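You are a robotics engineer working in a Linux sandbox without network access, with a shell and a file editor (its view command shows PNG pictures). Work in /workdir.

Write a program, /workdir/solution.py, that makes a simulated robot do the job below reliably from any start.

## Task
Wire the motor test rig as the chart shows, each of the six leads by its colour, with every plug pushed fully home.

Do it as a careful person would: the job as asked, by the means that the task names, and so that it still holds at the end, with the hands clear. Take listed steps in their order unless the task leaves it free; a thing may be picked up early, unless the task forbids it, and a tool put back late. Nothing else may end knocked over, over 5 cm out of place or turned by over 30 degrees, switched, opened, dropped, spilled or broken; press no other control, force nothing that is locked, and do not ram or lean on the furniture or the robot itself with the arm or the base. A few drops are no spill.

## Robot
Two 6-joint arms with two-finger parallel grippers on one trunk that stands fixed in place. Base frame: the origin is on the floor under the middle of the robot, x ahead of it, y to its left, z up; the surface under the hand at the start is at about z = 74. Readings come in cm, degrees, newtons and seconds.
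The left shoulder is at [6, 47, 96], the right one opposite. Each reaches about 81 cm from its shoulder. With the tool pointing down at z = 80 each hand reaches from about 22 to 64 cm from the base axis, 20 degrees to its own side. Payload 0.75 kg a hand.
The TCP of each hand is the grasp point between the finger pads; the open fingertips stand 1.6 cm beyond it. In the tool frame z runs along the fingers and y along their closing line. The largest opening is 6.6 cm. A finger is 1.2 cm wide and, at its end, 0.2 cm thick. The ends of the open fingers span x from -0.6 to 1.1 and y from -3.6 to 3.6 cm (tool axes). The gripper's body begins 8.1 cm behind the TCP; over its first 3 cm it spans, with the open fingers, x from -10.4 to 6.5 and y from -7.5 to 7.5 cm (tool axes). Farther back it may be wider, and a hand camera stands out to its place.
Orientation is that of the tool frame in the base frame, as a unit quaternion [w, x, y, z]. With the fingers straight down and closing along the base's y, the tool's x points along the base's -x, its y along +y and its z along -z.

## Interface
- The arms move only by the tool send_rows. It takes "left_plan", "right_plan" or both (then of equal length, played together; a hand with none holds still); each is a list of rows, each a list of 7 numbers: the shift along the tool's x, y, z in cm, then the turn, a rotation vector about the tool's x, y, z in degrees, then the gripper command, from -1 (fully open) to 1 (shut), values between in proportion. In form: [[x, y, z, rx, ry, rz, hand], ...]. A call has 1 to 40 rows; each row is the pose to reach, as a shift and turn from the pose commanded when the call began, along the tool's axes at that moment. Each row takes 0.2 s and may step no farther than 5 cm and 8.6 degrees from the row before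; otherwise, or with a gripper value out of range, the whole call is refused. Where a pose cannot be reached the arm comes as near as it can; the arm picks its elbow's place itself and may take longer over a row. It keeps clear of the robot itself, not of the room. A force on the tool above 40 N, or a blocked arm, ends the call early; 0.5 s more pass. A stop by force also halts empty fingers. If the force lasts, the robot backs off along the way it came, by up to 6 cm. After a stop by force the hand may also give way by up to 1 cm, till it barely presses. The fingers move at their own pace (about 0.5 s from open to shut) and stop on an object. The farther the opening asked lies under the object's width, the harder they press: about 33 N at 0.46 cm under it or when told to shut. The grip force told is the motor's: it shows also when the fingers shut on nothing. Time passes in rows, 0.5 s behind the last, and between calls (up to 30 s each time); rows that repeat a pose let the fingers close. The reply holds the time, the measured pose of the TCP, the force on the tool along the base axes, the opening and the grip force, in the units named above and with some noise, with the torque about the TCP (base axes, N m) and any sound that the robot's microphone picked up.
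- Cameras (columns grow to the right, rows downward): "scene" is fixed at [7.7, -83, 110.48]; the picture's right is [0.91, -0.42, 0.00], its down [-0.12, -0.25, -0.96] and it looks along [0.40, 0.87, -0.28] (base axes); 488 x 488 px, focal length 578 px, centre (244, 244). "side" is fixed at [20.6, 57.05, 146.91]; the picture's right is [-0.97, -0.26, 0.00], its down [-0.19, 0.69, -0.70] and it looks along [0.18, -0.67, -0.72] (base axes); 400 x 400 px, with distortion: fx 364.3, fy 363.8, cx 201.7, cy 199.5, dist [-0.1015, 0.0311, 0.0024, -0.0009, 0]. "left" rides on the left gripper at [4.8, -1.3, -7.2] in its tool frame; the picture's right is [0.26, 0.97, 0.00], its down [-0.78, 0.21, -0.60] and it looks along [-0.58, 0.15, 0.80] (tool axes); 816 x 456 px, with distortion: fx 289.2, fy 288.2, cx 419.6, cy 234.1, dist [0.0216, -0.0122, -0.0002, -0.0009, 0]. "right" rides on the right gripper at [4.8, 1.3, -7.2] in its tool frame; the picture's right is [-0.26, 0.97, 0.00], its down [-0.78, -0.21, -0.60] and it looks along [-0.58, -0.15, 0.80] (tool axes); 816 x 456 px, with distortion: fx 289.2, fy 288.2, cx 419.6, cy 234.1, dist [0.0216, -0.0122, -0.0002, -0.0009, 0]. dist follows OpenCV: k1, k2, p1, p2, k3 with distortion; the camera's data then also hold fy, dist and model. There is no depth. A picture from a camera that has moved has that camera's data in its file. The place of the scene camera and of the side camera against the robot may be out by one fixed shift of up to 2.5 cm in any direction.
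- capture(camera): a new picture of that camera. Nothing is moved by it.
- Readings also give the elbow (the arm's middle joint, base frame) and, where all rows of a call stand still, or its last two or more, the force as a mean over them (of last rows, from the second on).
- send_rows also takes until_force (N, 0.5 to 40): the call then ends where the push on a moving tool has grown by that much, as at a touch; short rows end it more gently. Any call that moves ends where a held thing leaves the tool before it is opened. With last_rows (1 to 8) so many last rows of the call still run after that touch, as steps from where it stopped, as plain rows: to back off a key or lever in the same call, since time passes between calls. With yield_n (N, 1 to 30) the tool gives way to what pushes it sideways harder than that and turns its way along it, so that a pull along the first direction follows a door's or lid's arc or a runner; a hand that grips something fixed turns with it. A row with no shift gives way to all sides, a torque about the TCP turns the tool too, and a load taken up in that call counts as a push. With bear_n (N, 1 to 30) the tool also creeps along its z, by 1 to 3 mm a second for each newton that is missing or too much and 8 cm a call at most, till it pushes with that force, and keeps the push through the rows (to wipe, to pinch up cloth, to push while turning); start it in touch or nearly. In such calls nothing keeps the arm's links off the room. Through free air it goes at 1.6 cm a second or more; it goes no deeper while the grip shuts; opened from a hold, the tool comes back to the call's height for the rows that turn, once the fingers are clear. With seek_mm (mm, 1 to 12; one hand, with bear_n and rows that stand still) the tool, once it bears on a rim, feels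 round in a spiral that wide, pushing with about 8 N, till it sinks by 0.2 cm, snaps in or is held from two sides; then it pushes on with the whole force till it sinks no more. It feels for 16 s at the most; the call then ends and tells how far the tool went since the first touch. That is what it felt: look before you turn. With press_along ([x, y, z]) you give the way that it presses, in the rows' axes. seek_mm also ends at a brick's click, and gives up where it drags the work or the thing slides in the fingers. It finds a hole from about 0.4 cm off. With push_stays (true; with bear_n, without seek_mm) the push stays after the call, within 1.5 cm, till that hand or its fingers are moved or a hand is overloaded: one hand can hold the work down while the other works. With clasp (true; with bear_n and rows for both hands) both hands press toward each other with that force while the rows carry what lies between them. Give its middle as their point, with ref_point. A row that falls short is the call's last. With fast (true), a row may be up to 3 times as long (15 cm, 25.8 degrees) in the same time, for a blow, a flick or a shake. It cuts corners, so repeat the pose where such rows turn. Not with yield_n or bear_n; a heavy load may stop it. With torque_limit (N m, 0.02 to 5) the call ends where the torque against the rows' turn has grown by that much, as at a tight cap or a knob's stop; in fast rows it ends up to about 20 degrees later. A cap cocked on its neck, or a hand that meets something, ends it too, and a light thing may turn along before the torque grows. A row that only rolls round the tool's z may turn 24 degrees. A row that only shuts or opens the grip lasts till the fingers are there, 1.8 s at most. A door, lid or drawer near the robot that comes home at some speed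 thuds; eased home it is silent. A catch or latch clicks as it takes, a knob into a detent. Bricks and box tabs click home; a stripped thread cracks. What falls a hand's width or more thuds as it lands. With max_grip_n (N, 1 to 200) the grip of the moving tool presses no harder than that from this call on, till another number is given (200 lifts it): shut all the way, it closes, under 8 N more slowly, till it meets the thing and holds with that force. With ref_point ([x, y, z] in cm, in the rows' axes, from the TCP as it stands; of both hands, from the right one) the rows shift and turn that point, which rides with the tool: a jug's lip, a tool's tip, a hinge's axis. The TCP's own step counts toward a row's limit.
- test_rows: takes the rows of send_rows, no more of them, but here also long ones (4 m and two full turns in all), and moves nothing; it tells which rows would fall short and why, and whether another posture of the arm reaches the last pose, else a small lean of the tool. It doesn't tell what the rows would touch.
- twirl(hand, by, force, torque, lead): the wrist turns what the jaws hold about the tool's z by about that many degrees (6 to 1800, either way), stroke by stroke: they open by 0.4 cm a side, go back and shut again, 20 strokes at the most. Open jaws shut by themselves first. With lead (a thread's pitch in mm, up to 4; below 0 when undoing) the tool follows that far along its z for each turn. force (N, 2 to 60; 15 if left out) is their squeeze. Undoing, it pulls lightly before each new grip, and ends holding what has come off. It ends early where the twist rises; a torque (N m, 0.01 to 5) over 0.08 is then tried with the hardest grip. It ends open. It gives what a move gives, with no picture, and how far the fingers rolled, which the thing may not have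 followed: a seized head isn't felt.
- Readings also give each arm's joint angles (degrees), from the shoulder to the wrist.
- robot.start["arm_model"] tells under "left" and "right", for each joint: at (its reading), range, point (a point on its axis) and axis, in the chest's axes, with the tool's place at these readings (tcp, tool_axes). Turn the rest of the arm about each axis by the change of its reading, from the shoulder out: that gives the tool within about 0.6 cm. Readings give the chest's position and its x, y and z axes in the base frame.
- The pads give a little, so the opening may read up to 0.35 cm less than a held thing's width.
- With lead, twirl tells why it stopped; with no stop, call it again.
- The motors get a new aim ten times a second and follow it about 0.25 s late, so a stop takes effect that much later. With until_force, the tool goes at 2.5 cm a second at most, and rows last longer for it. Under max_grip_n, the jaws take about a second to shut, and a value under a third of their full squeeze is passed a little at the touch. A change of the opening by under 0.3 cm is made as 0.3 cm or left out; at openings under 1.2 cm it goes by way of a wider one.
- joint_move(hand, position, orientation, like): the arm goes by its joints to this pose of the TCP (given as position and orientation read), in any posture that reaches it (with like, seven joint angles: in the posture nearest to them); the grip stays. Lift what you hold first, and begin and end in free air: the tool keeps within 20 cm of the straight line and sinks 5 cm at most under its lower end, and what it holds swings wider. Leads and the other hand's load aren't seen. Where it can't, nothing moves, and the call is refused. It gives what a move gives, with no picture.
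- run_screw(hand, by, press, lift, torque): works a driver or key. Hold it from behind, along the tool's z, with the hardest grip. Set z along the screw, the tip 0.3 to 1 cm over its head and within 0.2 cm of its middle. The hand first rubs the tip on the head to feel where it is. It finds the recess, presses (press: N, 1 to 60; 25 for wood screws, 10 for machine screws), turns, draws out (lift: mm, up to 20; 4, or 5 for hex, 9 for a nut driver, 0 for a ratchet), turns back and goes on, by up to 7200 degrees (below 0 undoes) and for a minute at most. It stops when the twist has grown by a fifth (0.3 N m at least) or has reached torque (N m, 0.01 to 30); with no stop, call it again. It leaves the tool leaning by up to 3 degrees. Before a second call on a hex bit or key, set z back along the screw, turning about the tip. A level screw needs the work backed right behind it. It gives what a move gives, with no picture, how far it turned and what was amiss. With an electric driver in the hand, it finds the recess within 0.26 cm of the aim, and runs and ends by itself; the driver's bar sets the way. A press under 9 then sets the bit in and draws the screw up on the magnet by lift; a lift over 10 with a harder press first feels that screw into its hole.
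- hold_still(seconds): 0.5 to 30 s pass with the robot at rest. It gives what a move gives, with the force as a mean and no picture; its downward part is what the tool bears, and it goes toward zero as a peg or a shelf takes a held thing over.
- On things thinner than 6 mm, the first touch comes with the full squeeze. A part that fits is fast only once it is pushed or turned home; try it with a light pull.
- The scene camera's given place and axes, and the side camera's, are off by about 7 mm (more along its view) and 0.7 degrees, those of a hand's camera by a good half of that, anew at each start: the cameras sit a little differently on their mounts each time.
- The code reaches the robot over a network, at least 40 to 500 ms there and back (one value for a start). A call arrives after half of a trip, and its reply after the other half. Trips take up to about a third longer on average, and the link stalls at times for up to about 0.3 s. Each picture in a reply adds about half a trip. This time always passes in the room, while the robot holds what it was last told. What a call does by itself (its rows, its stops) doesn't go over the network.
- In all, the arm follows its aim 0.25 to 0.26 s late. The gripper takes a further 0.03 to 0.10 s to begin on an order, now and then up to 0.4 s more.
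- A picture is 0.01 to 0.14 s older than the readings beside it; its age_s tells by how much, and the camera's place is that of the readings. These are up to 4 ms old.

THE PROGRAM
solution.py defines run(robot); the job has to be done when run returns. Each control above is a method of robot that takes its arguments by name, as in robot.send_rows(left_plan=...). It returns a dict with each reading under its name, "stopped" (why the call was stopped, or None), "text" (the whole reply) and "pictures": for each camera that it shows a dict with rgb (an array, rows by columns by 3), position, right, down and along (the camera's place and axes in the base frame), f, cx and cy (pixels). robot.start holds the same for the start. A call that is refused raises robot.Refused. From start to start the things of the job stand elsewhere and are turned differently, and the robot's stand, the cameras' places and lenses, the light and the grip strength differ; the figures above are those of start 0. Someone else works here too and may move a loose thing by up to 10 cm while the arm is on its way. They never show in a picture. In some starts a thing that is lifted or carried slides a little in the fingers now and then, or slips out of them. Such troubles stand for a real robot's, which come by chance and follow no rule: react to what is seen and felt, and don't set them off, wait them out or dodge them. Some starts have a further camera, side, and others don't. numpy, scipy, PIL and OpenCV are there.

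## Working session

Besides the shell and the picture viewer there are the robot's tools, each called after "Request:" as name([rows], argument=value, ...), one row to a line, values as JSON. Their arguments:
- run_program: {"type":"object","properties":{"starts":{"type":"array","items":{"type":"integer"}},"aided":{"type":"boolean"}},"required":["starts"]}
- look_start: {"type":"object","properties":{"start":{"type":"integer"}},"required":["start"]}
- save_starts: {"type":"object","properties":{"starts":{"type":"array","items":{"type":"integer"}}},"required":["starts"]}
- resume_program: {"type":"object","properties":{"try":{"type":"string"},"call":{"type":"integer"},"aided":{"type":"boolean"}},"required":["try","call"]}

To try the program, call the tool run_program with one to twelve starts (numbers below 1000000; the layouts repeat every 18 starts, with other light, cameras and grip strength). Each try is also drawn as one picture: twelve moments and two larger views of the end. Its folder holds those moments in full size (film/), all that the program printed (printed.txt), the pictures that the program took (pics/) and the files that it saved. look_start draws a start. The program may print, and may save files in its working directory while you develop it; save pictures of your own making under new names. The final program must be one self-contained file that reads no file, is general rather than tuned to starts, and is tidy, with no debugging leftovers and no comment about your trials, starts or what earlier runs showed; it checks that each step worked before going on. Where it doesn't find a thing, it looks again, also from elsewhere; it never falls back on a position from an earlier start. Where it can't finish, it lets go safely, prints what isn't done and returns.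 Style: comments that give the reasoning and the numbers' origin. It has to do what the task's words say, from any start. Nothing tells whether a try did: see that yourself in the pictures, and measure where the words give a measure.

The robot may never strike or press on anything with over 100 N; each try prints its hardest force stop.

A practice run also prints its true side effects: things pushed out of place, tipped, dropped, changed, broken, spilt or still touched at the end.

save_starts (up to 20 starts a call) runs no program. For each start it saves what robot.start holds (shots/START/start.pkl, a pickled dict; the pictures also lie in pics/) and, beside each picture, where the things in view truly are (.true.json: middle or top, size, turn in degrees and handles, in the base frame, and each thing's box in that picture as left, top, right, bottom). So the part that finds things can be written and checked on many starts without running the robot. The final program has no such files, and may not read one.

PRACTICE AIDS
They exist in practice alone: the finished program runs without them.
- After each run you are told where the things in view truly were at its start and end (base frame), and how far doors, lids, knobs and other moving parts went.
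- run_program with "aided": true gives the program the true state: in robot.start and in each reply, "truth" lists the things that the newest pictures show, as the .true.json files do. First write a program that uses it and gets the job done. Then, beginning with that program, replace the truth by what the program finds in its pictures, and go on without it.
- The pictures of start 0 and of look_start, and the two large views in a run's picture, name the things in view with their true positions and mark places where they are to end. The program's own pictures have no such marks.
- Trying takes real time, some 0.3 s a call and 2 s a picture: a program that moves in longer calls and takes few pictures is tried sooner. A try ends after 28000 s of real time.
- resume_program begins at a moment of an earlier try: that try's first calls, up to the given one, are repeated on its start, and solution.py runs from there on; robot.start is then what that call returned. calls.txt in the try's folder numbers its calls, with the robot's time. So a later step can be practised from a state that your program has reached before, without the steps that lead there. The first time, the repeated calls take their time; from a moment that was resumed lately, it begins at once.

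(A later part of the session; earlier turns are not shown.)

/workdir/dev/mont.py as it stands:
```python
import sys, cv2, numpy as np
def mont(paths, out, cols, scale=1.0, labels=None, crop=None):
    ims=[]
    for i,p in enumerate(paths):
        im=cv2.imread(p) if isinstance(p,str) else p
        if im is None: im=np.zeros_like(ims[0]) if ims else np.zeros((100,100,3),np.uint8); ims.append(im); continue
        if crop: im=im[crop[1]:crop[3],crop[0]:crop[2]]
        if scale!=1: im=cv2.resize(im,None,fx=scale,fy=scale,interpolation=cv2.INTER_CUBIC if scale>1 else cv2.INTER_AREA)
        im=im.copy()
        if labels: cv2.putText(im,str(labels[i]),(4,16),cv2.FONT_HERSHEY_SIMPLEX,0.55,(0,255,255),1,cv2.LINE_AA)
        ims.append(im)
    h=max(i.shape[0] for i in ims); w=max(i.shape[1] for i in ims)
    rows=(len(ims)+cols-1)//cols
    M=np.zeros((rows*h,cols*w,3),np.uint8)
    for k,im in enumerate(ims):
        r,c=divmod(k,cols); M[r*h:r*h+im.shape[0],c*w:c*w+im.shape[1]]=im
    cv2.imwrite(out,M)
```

```bash
cd /workdir/dev; cat mk.py devtail.py rec.py pv.py ex2.py; ls; ls ../runs; cat ../runs/011_start6/log.txt | cut -c1-220 | tail -120
```

```text
"""builds a development solution.py: the parts + recorder + log + checkpoints.  mk.py [try call] for a resume"""
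import glob,sys
src=''.join(open(f).read()+'\n\n' for f in sorted(glob.glob('/workdir/dev/src/*.py')))
RES=(glob.glob(f'/workdir/runs/{sys.argv[1]}')[0],int(sys.argv[2])) if len(sys.argv)>2 else None
src+=f'RESUME={RES!r}\n'+open('/workdir/dev/devtail.py').read()
open('/workdir/solution.py','w').write(src)
import sys, time, traceback, pickle
sys.path.insert(0, '/workdir/dev')
from rec import Recorder, load
np.set_printoptions(precision=2, suppress=True, linewidth=200, legacy='1.25')
_log = open('log.txt', 'w'); _run = run; _states = {}; _t0 = time.time()
def note(*words): print(*words, file=_log, flush=True)
_ARM = ('offsets', 'mount', 'seen_mount', 'given_mount', 'command', 'grip', 'sag')
def checkpoint(job):
    b = job.bench
    _states[job.link.robot.n] = pickle.dumps(dict(arms=[{k: getattr(a, k) for k in _ARM} for a in job.arms], units=b.units, loose={l.name: p for l, p in b.loose.items()},
        plugged=[SOCKETS.index(s) for s in b.plugged], working=job.working and job.working.hand, model=job.link.robot.start['arm_model']))
    pickle.dump(_states, open('states.pkl', 'wb')); note('@', job.link.robot.n, round(time.time() - _t0), round(time.process_time()))
def restore(job):
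    if not RESUME: return False
    s = pickle.loads(pickle.load(open(RESUME[0] + '/states.pkl', 'rb'))[RESUME[1]])
    for a, d in zip(job.arms, s['arms']): a.__dict__.update(d)
    b = job.bench = Bench(job.arms, s['units']); b.loose = {l: s['loose'][l.name] for l in LEADS}; b.plugged = {SOCKETS[k] for k in s['plugged']}
    job.working = {a.hand: a for a in job.arms}.get(s['working']); return True
def run(robot):
    r = Recorder(robot)
    if RESUME:
        first = load(RESUME[0].split('/')[-1])[1][0][2]; r.start = dict(robot.start); r.n = RESUME[1]
        for k in ('arm_model', 'chest position'): r.start.setdefault(k, first[k])
        r.start['pictures'] = first['pictures']
        r.f.seek(0); r.f.truncate(); r.put('start', {}, r.start)
    try: _run(r)
    except Exception:
        note(traceback.format_exc()); raise
    note('real', round(time.time() - _t0), 'cpu', round(time.process_time()))
import pickle
class Recorder:
    def __init__(s,robot):
        s._r=robot; s.start=robot.start; s.Refused=robot.Refused; s.n=0; s.f=open('rec.pkl','wb'); s.put('start',{},robot.start)
    def put(s,name,kw,r):
        r=dict(r); r['pictures']={c:{k:v for k,v in p.items() if k!='rgb'} for c,p in r.get('pictures',{}).items()}
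        pickle.dump((name,kw,r),s.f); s.f.flush()
    def __getattr__(s,name):
        def f(**kw):
            r=getattr(s._r,name)(**kw); s.n+=1; s.put(name,kw,r); return r
        return f
def load(run,rgb=True):
    import glob,cv2,os
    d=f'/workdir/runs/{run}' if '_' in run else glob.glob(f'/workdir/runs/{run}*')[0]; out=[]; f=open(d+'/rec.pkl','rb')
    while True:
        try: out.append(pickle.load(f))
        except EOFError: break
    return d,out
def views_of(run,arms_cls,cal=None):
    """all captured views of a run: (call number, view)"""
    import cv2,glob
    d,L=load(run); start=L[0][2]
    arms={h:arms_cls(h,start) for h in ('left','right')}
    if cal:
        for h,(o,m) in cal.items(): arms[h].offsets=o; arms[h].mount=arms[h].seen_mount=m
    V=[]; last=start; files=iter(picfiles(d))
    for n,(name,kw,r) in enumerate(L):
        if name=='capture':
            h=kw['camera']; p=dict(r['pictures'][h]); p['rgb']=cv2.imread(next(files))[...,::-1]
            v=arms[h].view(p,last[h+'_finger_gap']); v.call=n; V.append(v)
        elif 'left_position' in r: last=r
    return arms,V
def picfiles(d):
    import glob,os
    return [f for k,f in sorted((int(os.path.basename(f).split('_')[0]),f) for f in glob.glob(d+'/pics/*.png')) if k>0]
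"""pv.py run out cols scale calls... : montage of a run's captures by call number (a:b ranges), turned upright"""
import sys,cv2,glob,os,numpy as np
from mont import mont
from rec import picfiles,load
d,L=load(sys.argv[1]); F=picfiles(d); base=0
if os.path.exists(d+'/log.txt'):
    first=open(d+'/log.txt').readline().split()
    if first[0]=='@': base=int(first[1])
calls=[n+base for n,(name,_,_) in enumerate(L) if name=='capture']; F=F[-len(calls):] if base else F
want=set()
for a in sys.argv[5:]: want|=set(range(*map(int,a.split(':')))) if ':' in a else {int(a)}
sel=[(c,f) for c,f in zip(calls,F) if c in want]
ims=[(255*(cv2.imread(f)[::-1,::-1]/255.)**0.7).astype(np.uint8) for c,f in sel]
mont(ims,f'/workdir/v/{sys.argv[2]}.png',int(sys.argv[3]),float(sys.argv[4]),labels=[f'{c} {os.path.basename(f)[4:9]}' for c,f in sel])
class Done(Exception): pass
def insert(self, way, held):
    arm, socket, lead = way.arm, way.socket, way.socket.lead
    home, length, views = socket.frame(self.bench.units), lead.tip[0], []
    def aim(d,y=0,z=0): return home @ pose([d-length, y, z]) @ inv(held)
    def tip(): return between(home, arm.tool @ held @ pose([length, 0, 0]))
    held = squared(held); self.travel(arm, aim(-2.5,0,0.8))
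    for d in (None,-1.0):
        if d: arm.move(aim(d))
        view, held = self.in_hand(arm, lead, held); views.append(view)
    home = self.fit_socket(socket, views, lambda view: view.tool @ held)
    rng=np.random.default_rng(1); arm.move(aim(-0.5))
    lean=arm.lean(apply(held,[length,0,0]),home[:3,0]); note('lean',lean)
    def peck(y,z,f=5,over=0.35):
        arm.move(aim(-0.7,y,z),aim(-0.4,y,z),stride=0.4); a=tip()
        commands,_,_=arm.course([aim(over,y,z)],0.16); base=commands[-1]
        arm.send([arm.forward(c) for c in commands+[base+lean*f*g for g in (0.3,0.6,1,1)]],1); b=tip()
        note('peck',np.array([y,z]),a[:3],b,arm.reading('wrist_force'),self.link.reply.get('heard') or '')
        arm.send([arm.forward(base+lean*f*g) for g in (0.5,0)],1); note('      ',tip()[:3])
        return b
    R={(y,z):peck(y,z)[0] for z in (-0.24,-0.16,-0.08,0) for y in (-0.2,-0.08,0.04)}
    peck(*max(R,key=R.get))
    point=apply(held,[0,0,0]); commands,_,_=arm.course([aim(length)],0.2); base=commands[-1]; lean=arm.lean(point,home[:3,0]); note('lean',lean)
    arm.send([arm.forward(c) for c in commands],1); note('in',tip(),arm.reading('wrist_force'),self.link.reply.get('heard'))
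    for f in (4,8,12,16,20,24,28):
        arm.send([arm.forward(base+lean*g) for g in (f-2,f,f,f)],1); note('push',f,tip(),arm.reading('mean force'),self.link.reply.get('heard'),self.link.reply['stopped'])
        if self.link.reply['stopped']: break
    if not self.link.reply['stopped']: arm.send([arm.forward(base+lean*g) for g in (20,12,6,0,0)],1); note('rest',tip(),arm.reading('mean force'))
    arm.set_gap(2.6); self.fit_seated(socket,[arm.look()])
    raise Done
Job.insert=insert
def _run(robot):
    job=Job(robot); restore(job)
    try: job.wire(LEADS[LEAD])
    except Done: pass
__pycache__
an1.py
an2.py
an3.py
base.py
cache
cal0.pkl
cal1.py
cal2.py
cal9.pkl
data.py
devtail.py
ex1.py
ex2.py
fing0.py
fing1.py
fing2.py
fing3.py
fitarm.py
fric1.py
kin0.py
kp0.py
lib.py
mk.py
mont.py
ob0.py
ob1.py
om0.py
pairs0.pkl
pairs9.pkl
pf0.py
pf1.py
plug0.py
plug1.py
plug2.py
pv.py
rec.py
rg0.py
rig0.py
rig1.py
rig2.py
sfm.py
shapefit.py
src
src_old1
sv0.py
002_start1
003_start0
005_start0
005_start9
006_start0
006_start9
007_start0
008_start0
008_start1
008_start2
008_start3
008_start4
008_start5
008_start6
008_start7
008_start8
009_start10
009_start11
009_start12
009_start13
009_start14
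009_start15
009_start16
009_start17
009_start9
010_start0
011_start0
011_start4
011_start6
012_start0
013_start0
014_start0
  seated yellow probe 0.63 101 [ 0.03  0.02 -0.   -1.34 -0.24  0.04]
@ 529 1027 42
  refind white 1 [(array([ 44.98, -32.94,  74.74]), -171, -90), (array([ 45.32, -37.93,  74.88]), -13, 65)]
@ 531 1031 44
  refind white 1 [(array([ 44.97, -32.94,  74.81]), -171, -90), (array([ 45.32, -37.93,  74.85]), -13, 64)]
@ 533 1035 46
  refind white 1 [(array([ 44.99, -32.97,  74.73]), -171, -89), (array([ 45.33, -37.98,  74.77]), -14, 65)]
white -> jog unit right 10 back 8.1 open 1.3 risk 0.0  STAGE [ 45.28 -41.17] t 759.5 call 535
  hover 0.51 65 [ 0.07  0.04 -0.09  2.39  0.68 -0.29]
  down [-0.08 -0.11 -0.07]
  shut 0.19 28.7
@ 545 1059 47
  refind white 1 [(array([ 45.17, -34.47,  74.56]), 6, 0), (array([ 44.02, -41.26,  74.63]), 5, 0)]
white -> driver right 15 back 1.45 open 2.7 risk 0.0   t 773.7 call 548
  hover 0.91 87 [-0.04  0.02  0.09  0.05  2.79 -0.41]
  down [ 0.1  -0.04  0.06]
  shut 1.59 29.0
  in hand 0.74 84 [-0.    0.    0.09 -0.26 -1.89 -1.04] 1.59
  in hand 0.66 77 [ 0.02  0.01  0.02 -0.05 -2.02 -0.57] 1.59
  socket 0.87 212 [-0.01  0.03  0.02 -0.11  0.1  -0.07] [0.02 0.01 0.02]
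  ready [-0.28  0.01  0.01  0.03  0.24 -0.04]
  push {'bear_n': 22, 'seek_mm': 3} snap  it sank and bears again, or is held fro [-15.74, -6.17, 3.62] [-0.7, -0.1, 3.4] [0.95, -0.11, -0.09] t 789.1 call 562
  tip [ 0.91  0.04  0.11 -0.71  2.32  0.07]
  socket 0.81 110 [ 0.05  0.02  0.    0.03 -0.19  0.09] [0.02 0.02 0.04]
  seated white driver 0.82 96 [-0.    0.02  0.06  1.29  1.91  0.14]
@ 566 1096 48
  refind white 1 [(array([ 44.77, -41.49,  74.58]), -24, -1)]
white -> jog unit right 20 back 1.45 open 2.7 risk 0.0   t 794.4 call 568
  hover 0.88 88 [-0.05  0.05 -0.01  0.87  2.94 -0.13]
  down [0.05 0.07 0.04]
  shut 1.59 29.6
  in hand 0.55 80 [ 0.01  0.    0.07 -0.   -0.25 -0.46] 1.59
  in hand 0.56 81 [-0.01  0.01  0.    0.02  0.41 -0.37] 1.59
  socket 0.72 162 [ 0.09  0.03 -0.07  0.31  0.26 -0.17] [0.06 0.02 0.03]
  ready [-0.18 -0.   -0.04  0.4  -0.08 -0.54]
  push {'bear_n': 22, 'seek_mm': 3} snap  it sank and bears again, or is held fro [-15.56, -0.3, 3.92] [-3.5, -0.4, 5.8] [0.68, 0.01, -0.01] t 816.1 call 585
  tip [ 0.86  0.04 -0.    0.18  1.92 -0.38]
  socket 0.62 147 [ 0.08  0.02 -0.1   0.15 -0.08  0.12] [0.03 0.02 0.03]
  seated white jog unit 0.74 104 [-0.    0.03  0.09  1.02 -0.66  0.03]
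@ 589 1141 49
  refind black 1 [(array([ 41.4 , -49.01,  74.75]), -29, -2), (array([ 45.89, -44.88,  74.74]), -29, 2)]
black -> supply right 15 back 1.45 open 2.3 risk 0.0   t 821.5 call 591
  hover 0.87 78 [-0.02  0.08 -0.14  1.31  0.1   0.45]
  down [ 0.04  0.11 -0.05]
  shut 1.19 29.4
  in hand 0.65 62 [ 0.02  0.02  0.07 -0.06 -1.1  -0.12] 1.19
  in hand 0.61 50 [ -0.08   0.01   0.79  -0.04 -14.73  -0.04] 1.19
  FAILED
@ 612 1171 50
  refind black 3 [(array([ 45.22, -44.9 ,  74.71]), -20, -1)]
black -> supply right 10 back 2.0 open 2.3 risk 0.73  STAGE [ 45.23 -52.17] t 849.6 call 619
  hover 0.83 78 [-0.    0.04 -0.08  0.4   0.38  0.04]
  down [ 0.08 -0.07  0.02]
  shut 1.19 29.4
@ 629 1203 53
  refind black 3 [(array([ 43.97, -51.63,  74.8 ]), -1, -3), (array([ 42.05, -49.42,  74.72]), 36, 1)]
black -> driver right 30 back 1.45 open 1.9 risk 0.01   t 869.3 call 636
  hover 0.68 85 [ 0.04 -0.07 -0.07 -3.91  0.94 -0.77]
  down [ 0.1  -0.02 -0.02]
  shut 1.19 28.7
  in hand 0.72 63 [ 0.14  0.    0.09  0.06 -1.56 -0.1 ] 1.19
  in hand 0.76 63 [ 0.05 -0.   -0.03  0.03 -0.31  0.01] 1.19
  socket 0.89 136 [-0.   -0.    0.04 -0.02 -0.03 -0.04] [0.05 0.06 0.04]
  ready [-1.18 -6.98  2.48 -3.32 -3.95 22.74]
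  FAILED
@ 660 1268 55
  refind black 1 [(array([ 45.24, -55.69,  74.76]), 15, 0), (array([ 41.22, -49.97,  74.72]), 43, 0)]
black -> driver right 25 back 1.0 open 2.3 risk 0.0   t 906.0 call 663
  hover 0.7 85 [-0.   -0.04 -0.05 -0.89  0.77  0.15]
  down [-0.99  0.26 -0.32]
  shut 1.19 29.1
  in hand 0.56 51 [ 0.16  0.01  0.16  0.06  3.33 -0.36] 1.19
  in hand 0.56 51 [ 0.02  0.02 -0.01  0.05  0.39 -0.37] 1.19
  socket 0.96 113 [ 0.02 -0.    0.04 -0.17  0.22  0.  ] [0.04 0.02 0.03]
  ready [-0.47 -0.1  -0.23 -0.54  0.47  0.05]
  push {'bear_n': 22, 'seek_mm': 3} snap  it sank and bears again, or is held fro [-14.24, -2.43, 1.54] [-3.5, -1.2, 4.0] [0.7, 0.03, 0.12] t 942.1 call 685
  tip [ 0.71  0.07 -0.01 -0.67  2.43  1.1 ]
  socket 0.92 115 [-0.   -0.02  0.03  0.01  0.14  0.07] [0.03 0.02 0.03]
  seated black driver 0.56 91 [-0.1   0.01 -0.01 -8.45 -0.82  0.16]
@ 689 1330 56
  refind black 1 [(array([ 43.6 , -51.42,  74.72]), -51, 0)]
black -> supply right 20 back 2.0 open 2.3 risk 0.0   t 948.5 call 691
  hover 0.28 36 [-0.   -0.02 -0.   -0.34 -0.05 -0.04]
  FAILED
@ 693 1336 57
  refind black 9 [(array([ 43.53, -51.33,  74.67]), -51, 1)]
black -> supply right 10 back 1.45 open 2.3 risk 0.0   t 976.9 call 712
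  hover 0.72 40 [-0.11  0.05 -0.05  0.29  1.37 -0.41]
  down [-1.26  2.08  0.39]
  shut 0.51 3.5
  FAILED
@ 724 1396 62
  refind black 28 []
@ 782 1564 83
  socket 0.87 125 [-0.01  0.06  0.13 -0.08 -0.07 -0.05] [0.03 0.02 0.04]
  seated red driver 0.86 42 [-0.03  0.01 -0.    1.94  0.11 -0.07]
  socket 0.71 112 [-0.01 -0.02  0.01 -0.04  0.15 -0.07] [0.05 0.02 0.08]
  seated red X motor 0.24 17 [-0.34 -0.   -0.   -0.01 -0.04  0.03]
  socket 0.87 125 [-0.01  0.06  0.13 -0.08 -0.07 -0.05] [0.03 0.02 0.04]
  seated green driver 0.93 54 [-0.01 -0.05 -0.01  0.37  0.98  3.21]
  socket 0.75 167 [0.01 0.   0.01 0.15 0.06 0.09] [0.04 0.02 0.06]
  seated green Y motor 0.9 49 [-0.01  0.02 -0.01  1.76  0.08  2.73]
  socket 0.87 125 [-0.01  0.06  0.13 -0.08 -0.07 -0.05] [0.03 0.02 0.04]
  seated blue driver 0.94 55 [-0.02 -0.   -0.   -0.87  0.67 -1.22]
  socket 0.86 170 [-0.13 -0.02  0.22 -0.18 -0.24  0.12] [0.04 0.02 0.04]
  seated blue Z motor 0.12 52 [-0.08  0.    0.01 -0.05  0.22  0.05]
  socket 0.89 109 [-0.02 -0.    0.11  0.07  0.02  0.19] [0.05 0.02 0.05]
  seated yellow driver 0.99 15 [-0.06  0.01  0.   -7.09  0.21 -0.38]
  socket 0.88 107 [ 0.   -0.03  0.04 -0.2   0.14 -0.14] [0.04 0.02 0.04]
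  seated yellow probe 0.51 20 [ 0.02  0.01  0.    1.58  0.12 -0.44]
  socket 0.89 109 [-0.02 -0.    0.11  0.07  0.02  0.19] [0.05 0.02 0.05]
  seated white driver 0.92 52 [-0.02  0.02 -0.   -1.36  0.16  1.18]
  socket 0.78 256 [ 0.04  0.   -0.06 -0.03  0.27  0.08] [0.03 0.02 0.03]
  seated white jog unit 0.9 49 [-0.06 -0.03  0.01  0.26  0.83  2.57]
  socket 0.89 109 [-0.02 -0.    0.11  0.07  0.02  0.19] [0.05 0.02 0.05]
  seated black driver 0.76 48 [-0.06 -0.   -0.   -7.89 -0.15 -0.59]
  socket 0.93 163 [ 0.02  0.01  0.14 -0.14  0.19  0.19] [0.03 0.02 0.04]
  seated black supply 0.12 47 [-0.18 -0.01 -0.   -3.78 -0.11  0.8 ]
OPEN [('black', 'supply')] t 1098.1 call 797
real 1603 cpu 85
```

```bash
cd /workdir/dev; python pv.py 011_start6 a 3 0.62 589:724; cut -c1-200 ../runs/011_start4/log.txt | grep -v "socket\|in hand" | head -170
```

```text
survey [True, True] [51.76 -5.47 73.98] [-0.01 -0.01  0.08  0.66 -1.68  0.81] [-0.73 -0.33  0.34  0.7   0.06  3.08]
@ 47 71 13
  refind blue 3 [(array([40.34, -4.19, 74.46]), -26, 4)]
blue -> driver right 30 back 1.45 open 2.7 risk 0.0   t 103.7 call 53
  hover 0.84 90 [ 0.14 -0.02 -0.08 -4.58  1.25 -0.07]
  down [-0.02  0.   -0.01]
  shut 1.58 32.3
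  ready [-0.26 -0.   -0.02  0.16 -0.14 -0.58]
  push {'bear_n': 22, 'seek_mm': 3} None  [-14.4, -0.82, 0.64] [-13.1, 2.4, 0.9] [0.07, -0.08, 0.23] t 146.6 call 72
  tip [0.12 1.34 1.31 1.46 2.04 2.15]
  ready [ 0.05 -0.42 -0.04 -0.15 -0.04 -0.59]
  FAILED
@ 89 163 15
  refind blue 3 [(array([41.72, -5.72, 74.45]), -25, 3)]
blue -> driver right 30 back 1.45 open 2.7 risk 0.0   t 176.5 call 96
  hover 0.83 103 [ 0.07 -0.01 -0.03 -1.35  0.38  0.12]
  down [ 0.09 -0.03 -0.08]
  shut 1.58 33.0
  ready [-0.32 -0.09 -0.09 -0.06 -0.02  0.13]
  push {'bear_n': 22, 'seek_mm': 3} None  the arm was blocked; the commanded pose [-12.51, -1.03, -0.57] [-5.7, -6.1, -0.4] [0.0, -0.16, 0.22] t 215.0 call 117
  tip [-0.03  1.45  1.63  1.09  1.98  6.74]
  ready [-0.45  0.44  0.35  0.36 -0.41  0.23]
  FAILED
@ 134 241 18
  refind blue 3 [(array([41.75, -5.71, 74.44]), -22, 1)]
blue -> driver right 40 back 2.0 open 2.7 risk 0.0   t 245.0 call 141
  hover 0.83 88 [ 0.17 -0.04 -0.06 -1.59  0.76 -0.38]
  down [ 0.11 -0.07  0.09]
  shut 1.58 32.6
  ready [-0.19 -0.02  0.01  0.32  0.24 -0.36]
  push {'bear_n': 22, 'seek_mm': 3} None  [-13.24, -6.38, 4.58] [-18.4, -11.3, 0.5] [0.25, -0.21, -0.09] t 280.4 call 154
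  tip [ 0.31  0.11 -0.14 -2.27  2.03  2.86]
  push {'bear_n': 30} None  the force on the tool passed its limit  [-24.7, -16.33, 3.05] [1.8, 5.2, 4.1] None t 281.9 call 155
  tip [ 0.32  0.09 -0.19 -2.74  2.85  2.1 ]
  ready [-0.44  0.03  0.03  0.25  0.17  0.26]
  push {'bear_n': 22, 'seek_mm': 3} snap  it sank and bears again, or is held fro [-13.33, -6.28, 3.44] [-0.3, 4.0, 4.5] [0.83, -0.2, -0.02] t 304.8 call 162
  tip [ 0.86  0.08 -0.13 -1.72  3.45  2.45]
  seated blue driver 0.67 96 [ 0.07  0.02  0.   -1.21  0.6   2.02]
@ 166 328 20
  refind blue 4 [(array([46.2 ,  3.21, 74.48]), 7, 0)]
blue -> Z motor left 35 back 1.45 open 2.7 risk 0.0   t 319.1 call 174
  hover 0.8 87 [-0.01  0.02  0.03  0.46  0.21  0.05]
  down [ 0.01 -0.1   0.04]
  shut 1.58 32.7
  ready [-0.21  0.02  0.01  0.09 -0.1   0.35]
  push {'bear_n': 22, 'seek_mm': 3} None  [-13.19, 0.06, -0.37] [-9.5, -3.4, 2.0] [0.11, -0.03, -0.11] t 359.1 call 189
  tip [ 0.25 -0.6  -0.3  -0.15  0.62 -2.45]
  ready [-0.2  -0.09  0.08 -0.15 -0.03 -0.13]
  push {'bear_n': 22, 'seek_mm': 3} None  [-9.18, 1.28, 1.17] [-5.4, -7.1, 2.0] [-0.01, -0.63, -0.32] t 375.4 call 201
  tip [ 0.08 -1.01  0.13 -1.3  -0.1  -3.47]
  ready [-0.31 -0.03 -0.01 -0.02  0.12  0.05]
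  push {'bear_n': 22, 'seek_mm': 3} None it sank and bears again, or is held from [-13.91, 0.22, -1.22] [-3.2, 2.0, 3.8] [0.55, 0.33, 0.06] t 402.6 call 210
  tip [ 0.58 -0.06  0.33 -0.98  2.19 -4.26]
  push {'bear_n': 30} snap the force on the tool passed its limit a [-18.36, 12.49, 8.12] [-2.6, -0.5, 6.6] None t 404.7 call 211
  tip [ 1.01 -0.08  0.01  0.01  4.04 -2.93]
  seated blue Z motor 0.68 100 [ 0.04  0.    0.01 -0.65  3.13 -1.06]
@ 215 465 22
  refind red 1 [(array([40.89, 11.79, 74.42]), 2, -1), (array([40.71, 17.45, 74.41]), 2, 8)]
red -> X motor left 30 back 1.45 open 2.7 risk 0.0   t 412.6 call 217
  hover 0.86 75 [ 0.12 -0.18  0.05 -7.05  1.1  -0.68]
  down [-0.   -0.96  0.94]
  shut 2.34 0.4
  FAILED
@ 229 482 22
  refind red 1 [(array([40.91, 11.77, 74.38]), 2, -1), (array([41.44, 17.23, 74.41]), 3, 5)]
red -> X motor left 30 back 1.0 open 2.7 risk 0.0   t 434.4 call 232
  hover 0.84 96 [ 0.03 -0.11  0.05 -4.84  1.98 -0.08]
  down [ 0.08  0.11 -0.05]
  shut 1.58 33.0
  ready [-0.24  0.13 -0.03  0.16 -0.16 -0.18]
  push {'bear_n': 22, 'seek_mm': 3} None  [-14.2, 6.1, 1.46] [-20.8, 11.5, -2.6] [0.27, -0.01, 0.0] t 477.3 call 252
  tip [0.42 0.01 0.07 2.85 1.52 0.07]
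  push {'bear_n': 30} None the force on the tool passed its limit a [-28.12, 14.56, 1.17] [-0.7, -1.1, 4.9] None t 478.8 call 253
  tip [0.46 0.03 0.04 3.42 2.11 1.06]
  ready [-0.23  0.05  0.02  0.26 -0.16 -0.13]
  push {'bear_n': 22, 'seek_mm': 3} None  [-13.61, 7.36, 1.82] [-15.6, 13.2, 2.5] [0.08, -0.2, 0.19] t 507.3 call 264
  tip [ 0.21 -0.05  0.15  4.08  2.42  2.88]
  ready [-0.42  0.09 -0.22  0.15 -0.13 -0.47]
  push {'bear_n': 22, 'seek_mm': 3} snap it sank and bears again, or is held from [-12.3, 5.13, 4.01] [-3.7, 2.2, 2.6] [0.63, -0.05, 0.02] t 525.7 call 276
  tip [ 0.82 -0.06  0.06 -0.05  0.97 -0.64]
  seated red X motor 0.62 99 [ 0.09  0.02  0.01  0.03  0.46 -0.66]
@ 280 619 24
  refind red 1 [(array([41.87, 10.85, 74.43]), -40, 2)]
red -> driver left 10 back 3.6 open 1.7 risk 0.0 covered STAGE [39.85  4.63] t 534.0 call 283
  hover 0.86 81 [ 0.14  0.   -0.03 -1.38  1.    0.04]
  down [-0.06  0.09  0.02]
  shut 0.56 32.6
@ 296 655 24
  refind red 1 [(array([37.13,  3.26, 74.5 ]), -55, 1)]
red -> driver left 25 back 1.45 open 2.7 risk 0.0   t 558.6 call 299
  hover 0.86 86 [ 0.21  0.07 -0.04 -0.    3.13  0.13]
  down [ 0.03  0.07 -0.03]
  shut 1.58 32.6
  ready [-0.26  0.2  -0.2   0.05  0.17 -0.07]
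  FAILED
@ 322 701 25
  refind red 1 [(array([37.22,  3.41, 74.5 ]), -57, 4)]
red -> driver left 25 back 1.0 open 2.7 risk 0.0   t 595.4 call 325
  hover 0.84 88 [ 0.19  0.05 -0.05 -3.24  4.02  0.32]
  down [ 0.03  0.12 -0.03]
  shut 1.58 33.3
  ready [-0.4  -0.01 -0.06 -0.09  0.36 -0.13]
  push {'bear_n': 22, 'seek_mm': 3} None  [-10.17, 4.66, 1.06] [-22.7, 13.2, -1.0] [0.02, -0.14, -0.45] t 625.4 call 343
  tip [-0.   -0.9  -1.08  0.85  3.   -3.06]
  ready [ 0.02  0.25  0.04 -0.04 -0.09  0.19]
  FAILED
@ 360 784 26
  refind red 1 [(array([38.41,  4.59, 74.49]), -57, 5)]
red -> driver left 25 back 1.45 open 2.7 risk 0.0   t 651.9 call 363
  hover 0.84 84 [ 0.18  0.04 -0.03 -4.08  5.32  0.69]
  down [-0.08  0.13 -0.04]
  shut 1.58 32.7
  ready [-0.35  0.    0.01  0.18  0.23  0.29]
  push {'bear_n': 22, 'seek_mm': 3} snap  [-14.44, 7.36, 1.65] [-13.8, 0.2, -2.6] [0.65, 0.11, 0.21] t 693.5 call 380
  tip [ 0.8  -0.07 -0.02  1.29  3.43 -2.35]
  seated red driver 0.68 99 [ 0.    0.01  0.    0.44  2.04 -2.35]
@ 384 856 27
  refind green 1 [(array([40.61, 23.97, 74.42]), -4, -1), (array([41.  , 29.62, 74.39]), -6, 5)]
green -> Y motor left 15 back 1.45 open 2.7 risk 0.0   t 700.8 call 386
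  hover 0.97 85 [ 0.05 -0.08  0.   -4.54  0.82 -0.19]
  down [-0.08  0.06 -0.01]
  shut 1.58 33.0
  ready [-0.33  0.05 -0.04  0.32  0.14  0.11]
  push {'bear_n': 22, 'seek_mm': 3} None it sank and bears again, or is held from [-14.69, 1.78, -0.28] [-1.2, 0.1, 5.4] [0.51, 0.17, 0.15] t 735.7 call 405
  tip [ 0.49 -0.01  0.42  0.84  2.73 -0.64]
  push {'bear_n': 30} snap the force on the tool passed its limit a [-22.39, 8.16, 9.93] [-0.3, 0.2, 6.6] None t 738.1 call 406
  tip [ 1.1   0.02 -0.27  2.15  6.26 -0.6 ]
  seated green Y motor 0.85 93 [ 0.11  0.   -0.05  1.67  1.2  -0.2 ]
@ 410 909 27
  refind green 1 [(array([42.45, 21.45, 74.41]), -33, 5)]
NO WAY green
@ 413 918 33
  refind yellow 1 [(array([ 41.13, -10.73,  74.51]), 1, 1), (array([ 41.21, -16.37,  74.53]), 0, -4)]
yellow -> driver right 30 back 1.45 open 2.3 risk 0.0   t 758.5 call 416
  hover 0.78 90 [ 0.08 -0.06 -0.02 -1.78  0.73 -0.17]
  down [-0.01 -0.07  0.01]
  shut 1.19 32.4
  ready [-0.29 -0.02 -0.04  0.1   0.36 -0.1 ]
  push {'bear_n': 22, 'seek_mm': 3} snap  it sank and bears again, or is held fro [-13.11, -9.62, 5.13] [-1.9, 0.7, 5.5] [1.42, -0.13, 0.03] t 780.2 call 428
  tip [ 1.52  0.08 -0.08 -1.74  2.56  0.19]
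  seated yellow driver 0.66 99 [ 0.02  0.02  0.02 -2.19  0.14 -0.94]
@ 432 953 34
  refind yellow 1 [(array([ 41.59, -16.56,  74.49]), -26, -2)]
yellow -> probe right 30 back 1.45 open 2.3 risk 0.0   t 786.9 call 434
  hover 0.77 89 [0.09 0.02 0.01 0.34 0.54 0.11]
  down [0.02 0.03 0.08]
  shut 1.19 32.4
  ready [-0.31 -0.01 -0.02 -0.29  0.05  0.11]
  push {'bear_n': 22, 'seek_mm': 3} None  [-13.86, -0.36, 1.03] [-12.7, -2.1, -1.2] [0.11, -0.11, 0.11] t 822.5 call 448
  tip [ 0.21  0.22  0.29 -1.47  1.45  1.96]
  ready [-0.33  0.01  0.04  0.14 -0.05 -0.15]
  push {'bear_n': 22, 'seek_mm': 3} None  [-13.95, -0.59, 0.23] [-17.3, -0.6, -3.8] [0.1, -0.06, -0.03] t 851.5 call 459
  tip [ 0.15  0.39  0.12 -0.49  2.42  2.77]
  ready [-0.2  -0.02  0.01  0.01 -0.13 -0.14]
  push {'bear_n': 22, 'seek_mm': 3} None  [-14.11, -0.9, 0.57] [-10.2, 1.9, -0.2] [0.07, 0.04, 0.01] t 877.8 call 468
  tip [ 0.13  0.51 -0.07 -1.2   2.19  2.33]
  ready [-0.23  0.02 -0.04  0.1  -0.01  0.18]
  push {'bear_n': 22, 'seek_mm': 3} None  [-16.04, -5.41, -0.87] [-13.7, -2.2, -0.1] [0.32, 0.02, -0.06] t 905.2 call 477
  tip [ 0.81  0.07 -0.03 -0.27  2.98  0.29]
  push {'bear_n': 30} None  the force on the tool passed its limit  [-24.87, -9.05, -5.97] [0.3, 1.1, 4.4] None t 906.9 call 478
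  tip [ 0.81  0.03 -0.15 -1.89  5.15  0.12]
  FAILED
@ 486 1148 36
  refind yellow 1 [(array([ 41.19, -16.25,  74.51]), -37, 0)]
yellow -> probe right 30 back 1.0 open 2.3 risk 0.0   t 921.5 call 489
  hover 0.75 90 [ 0.09 -0.   -0.02 -0.94  0.51 -0.36]
  down [0.07 0.07 0.06]
  shut 1.19 32.9
  ready [-0.17 -0.03 -0.05  0.13  0.04 -0.08]
  push {'bear_n': 22, 'seek_mm': 3} snap  it sank and bears again, or is held fro [-12.74, -6.62, 1.32] [-5.6, -2.6, 6.1] [1.35, 0.03, -0.15] t 947.7 call 506
```

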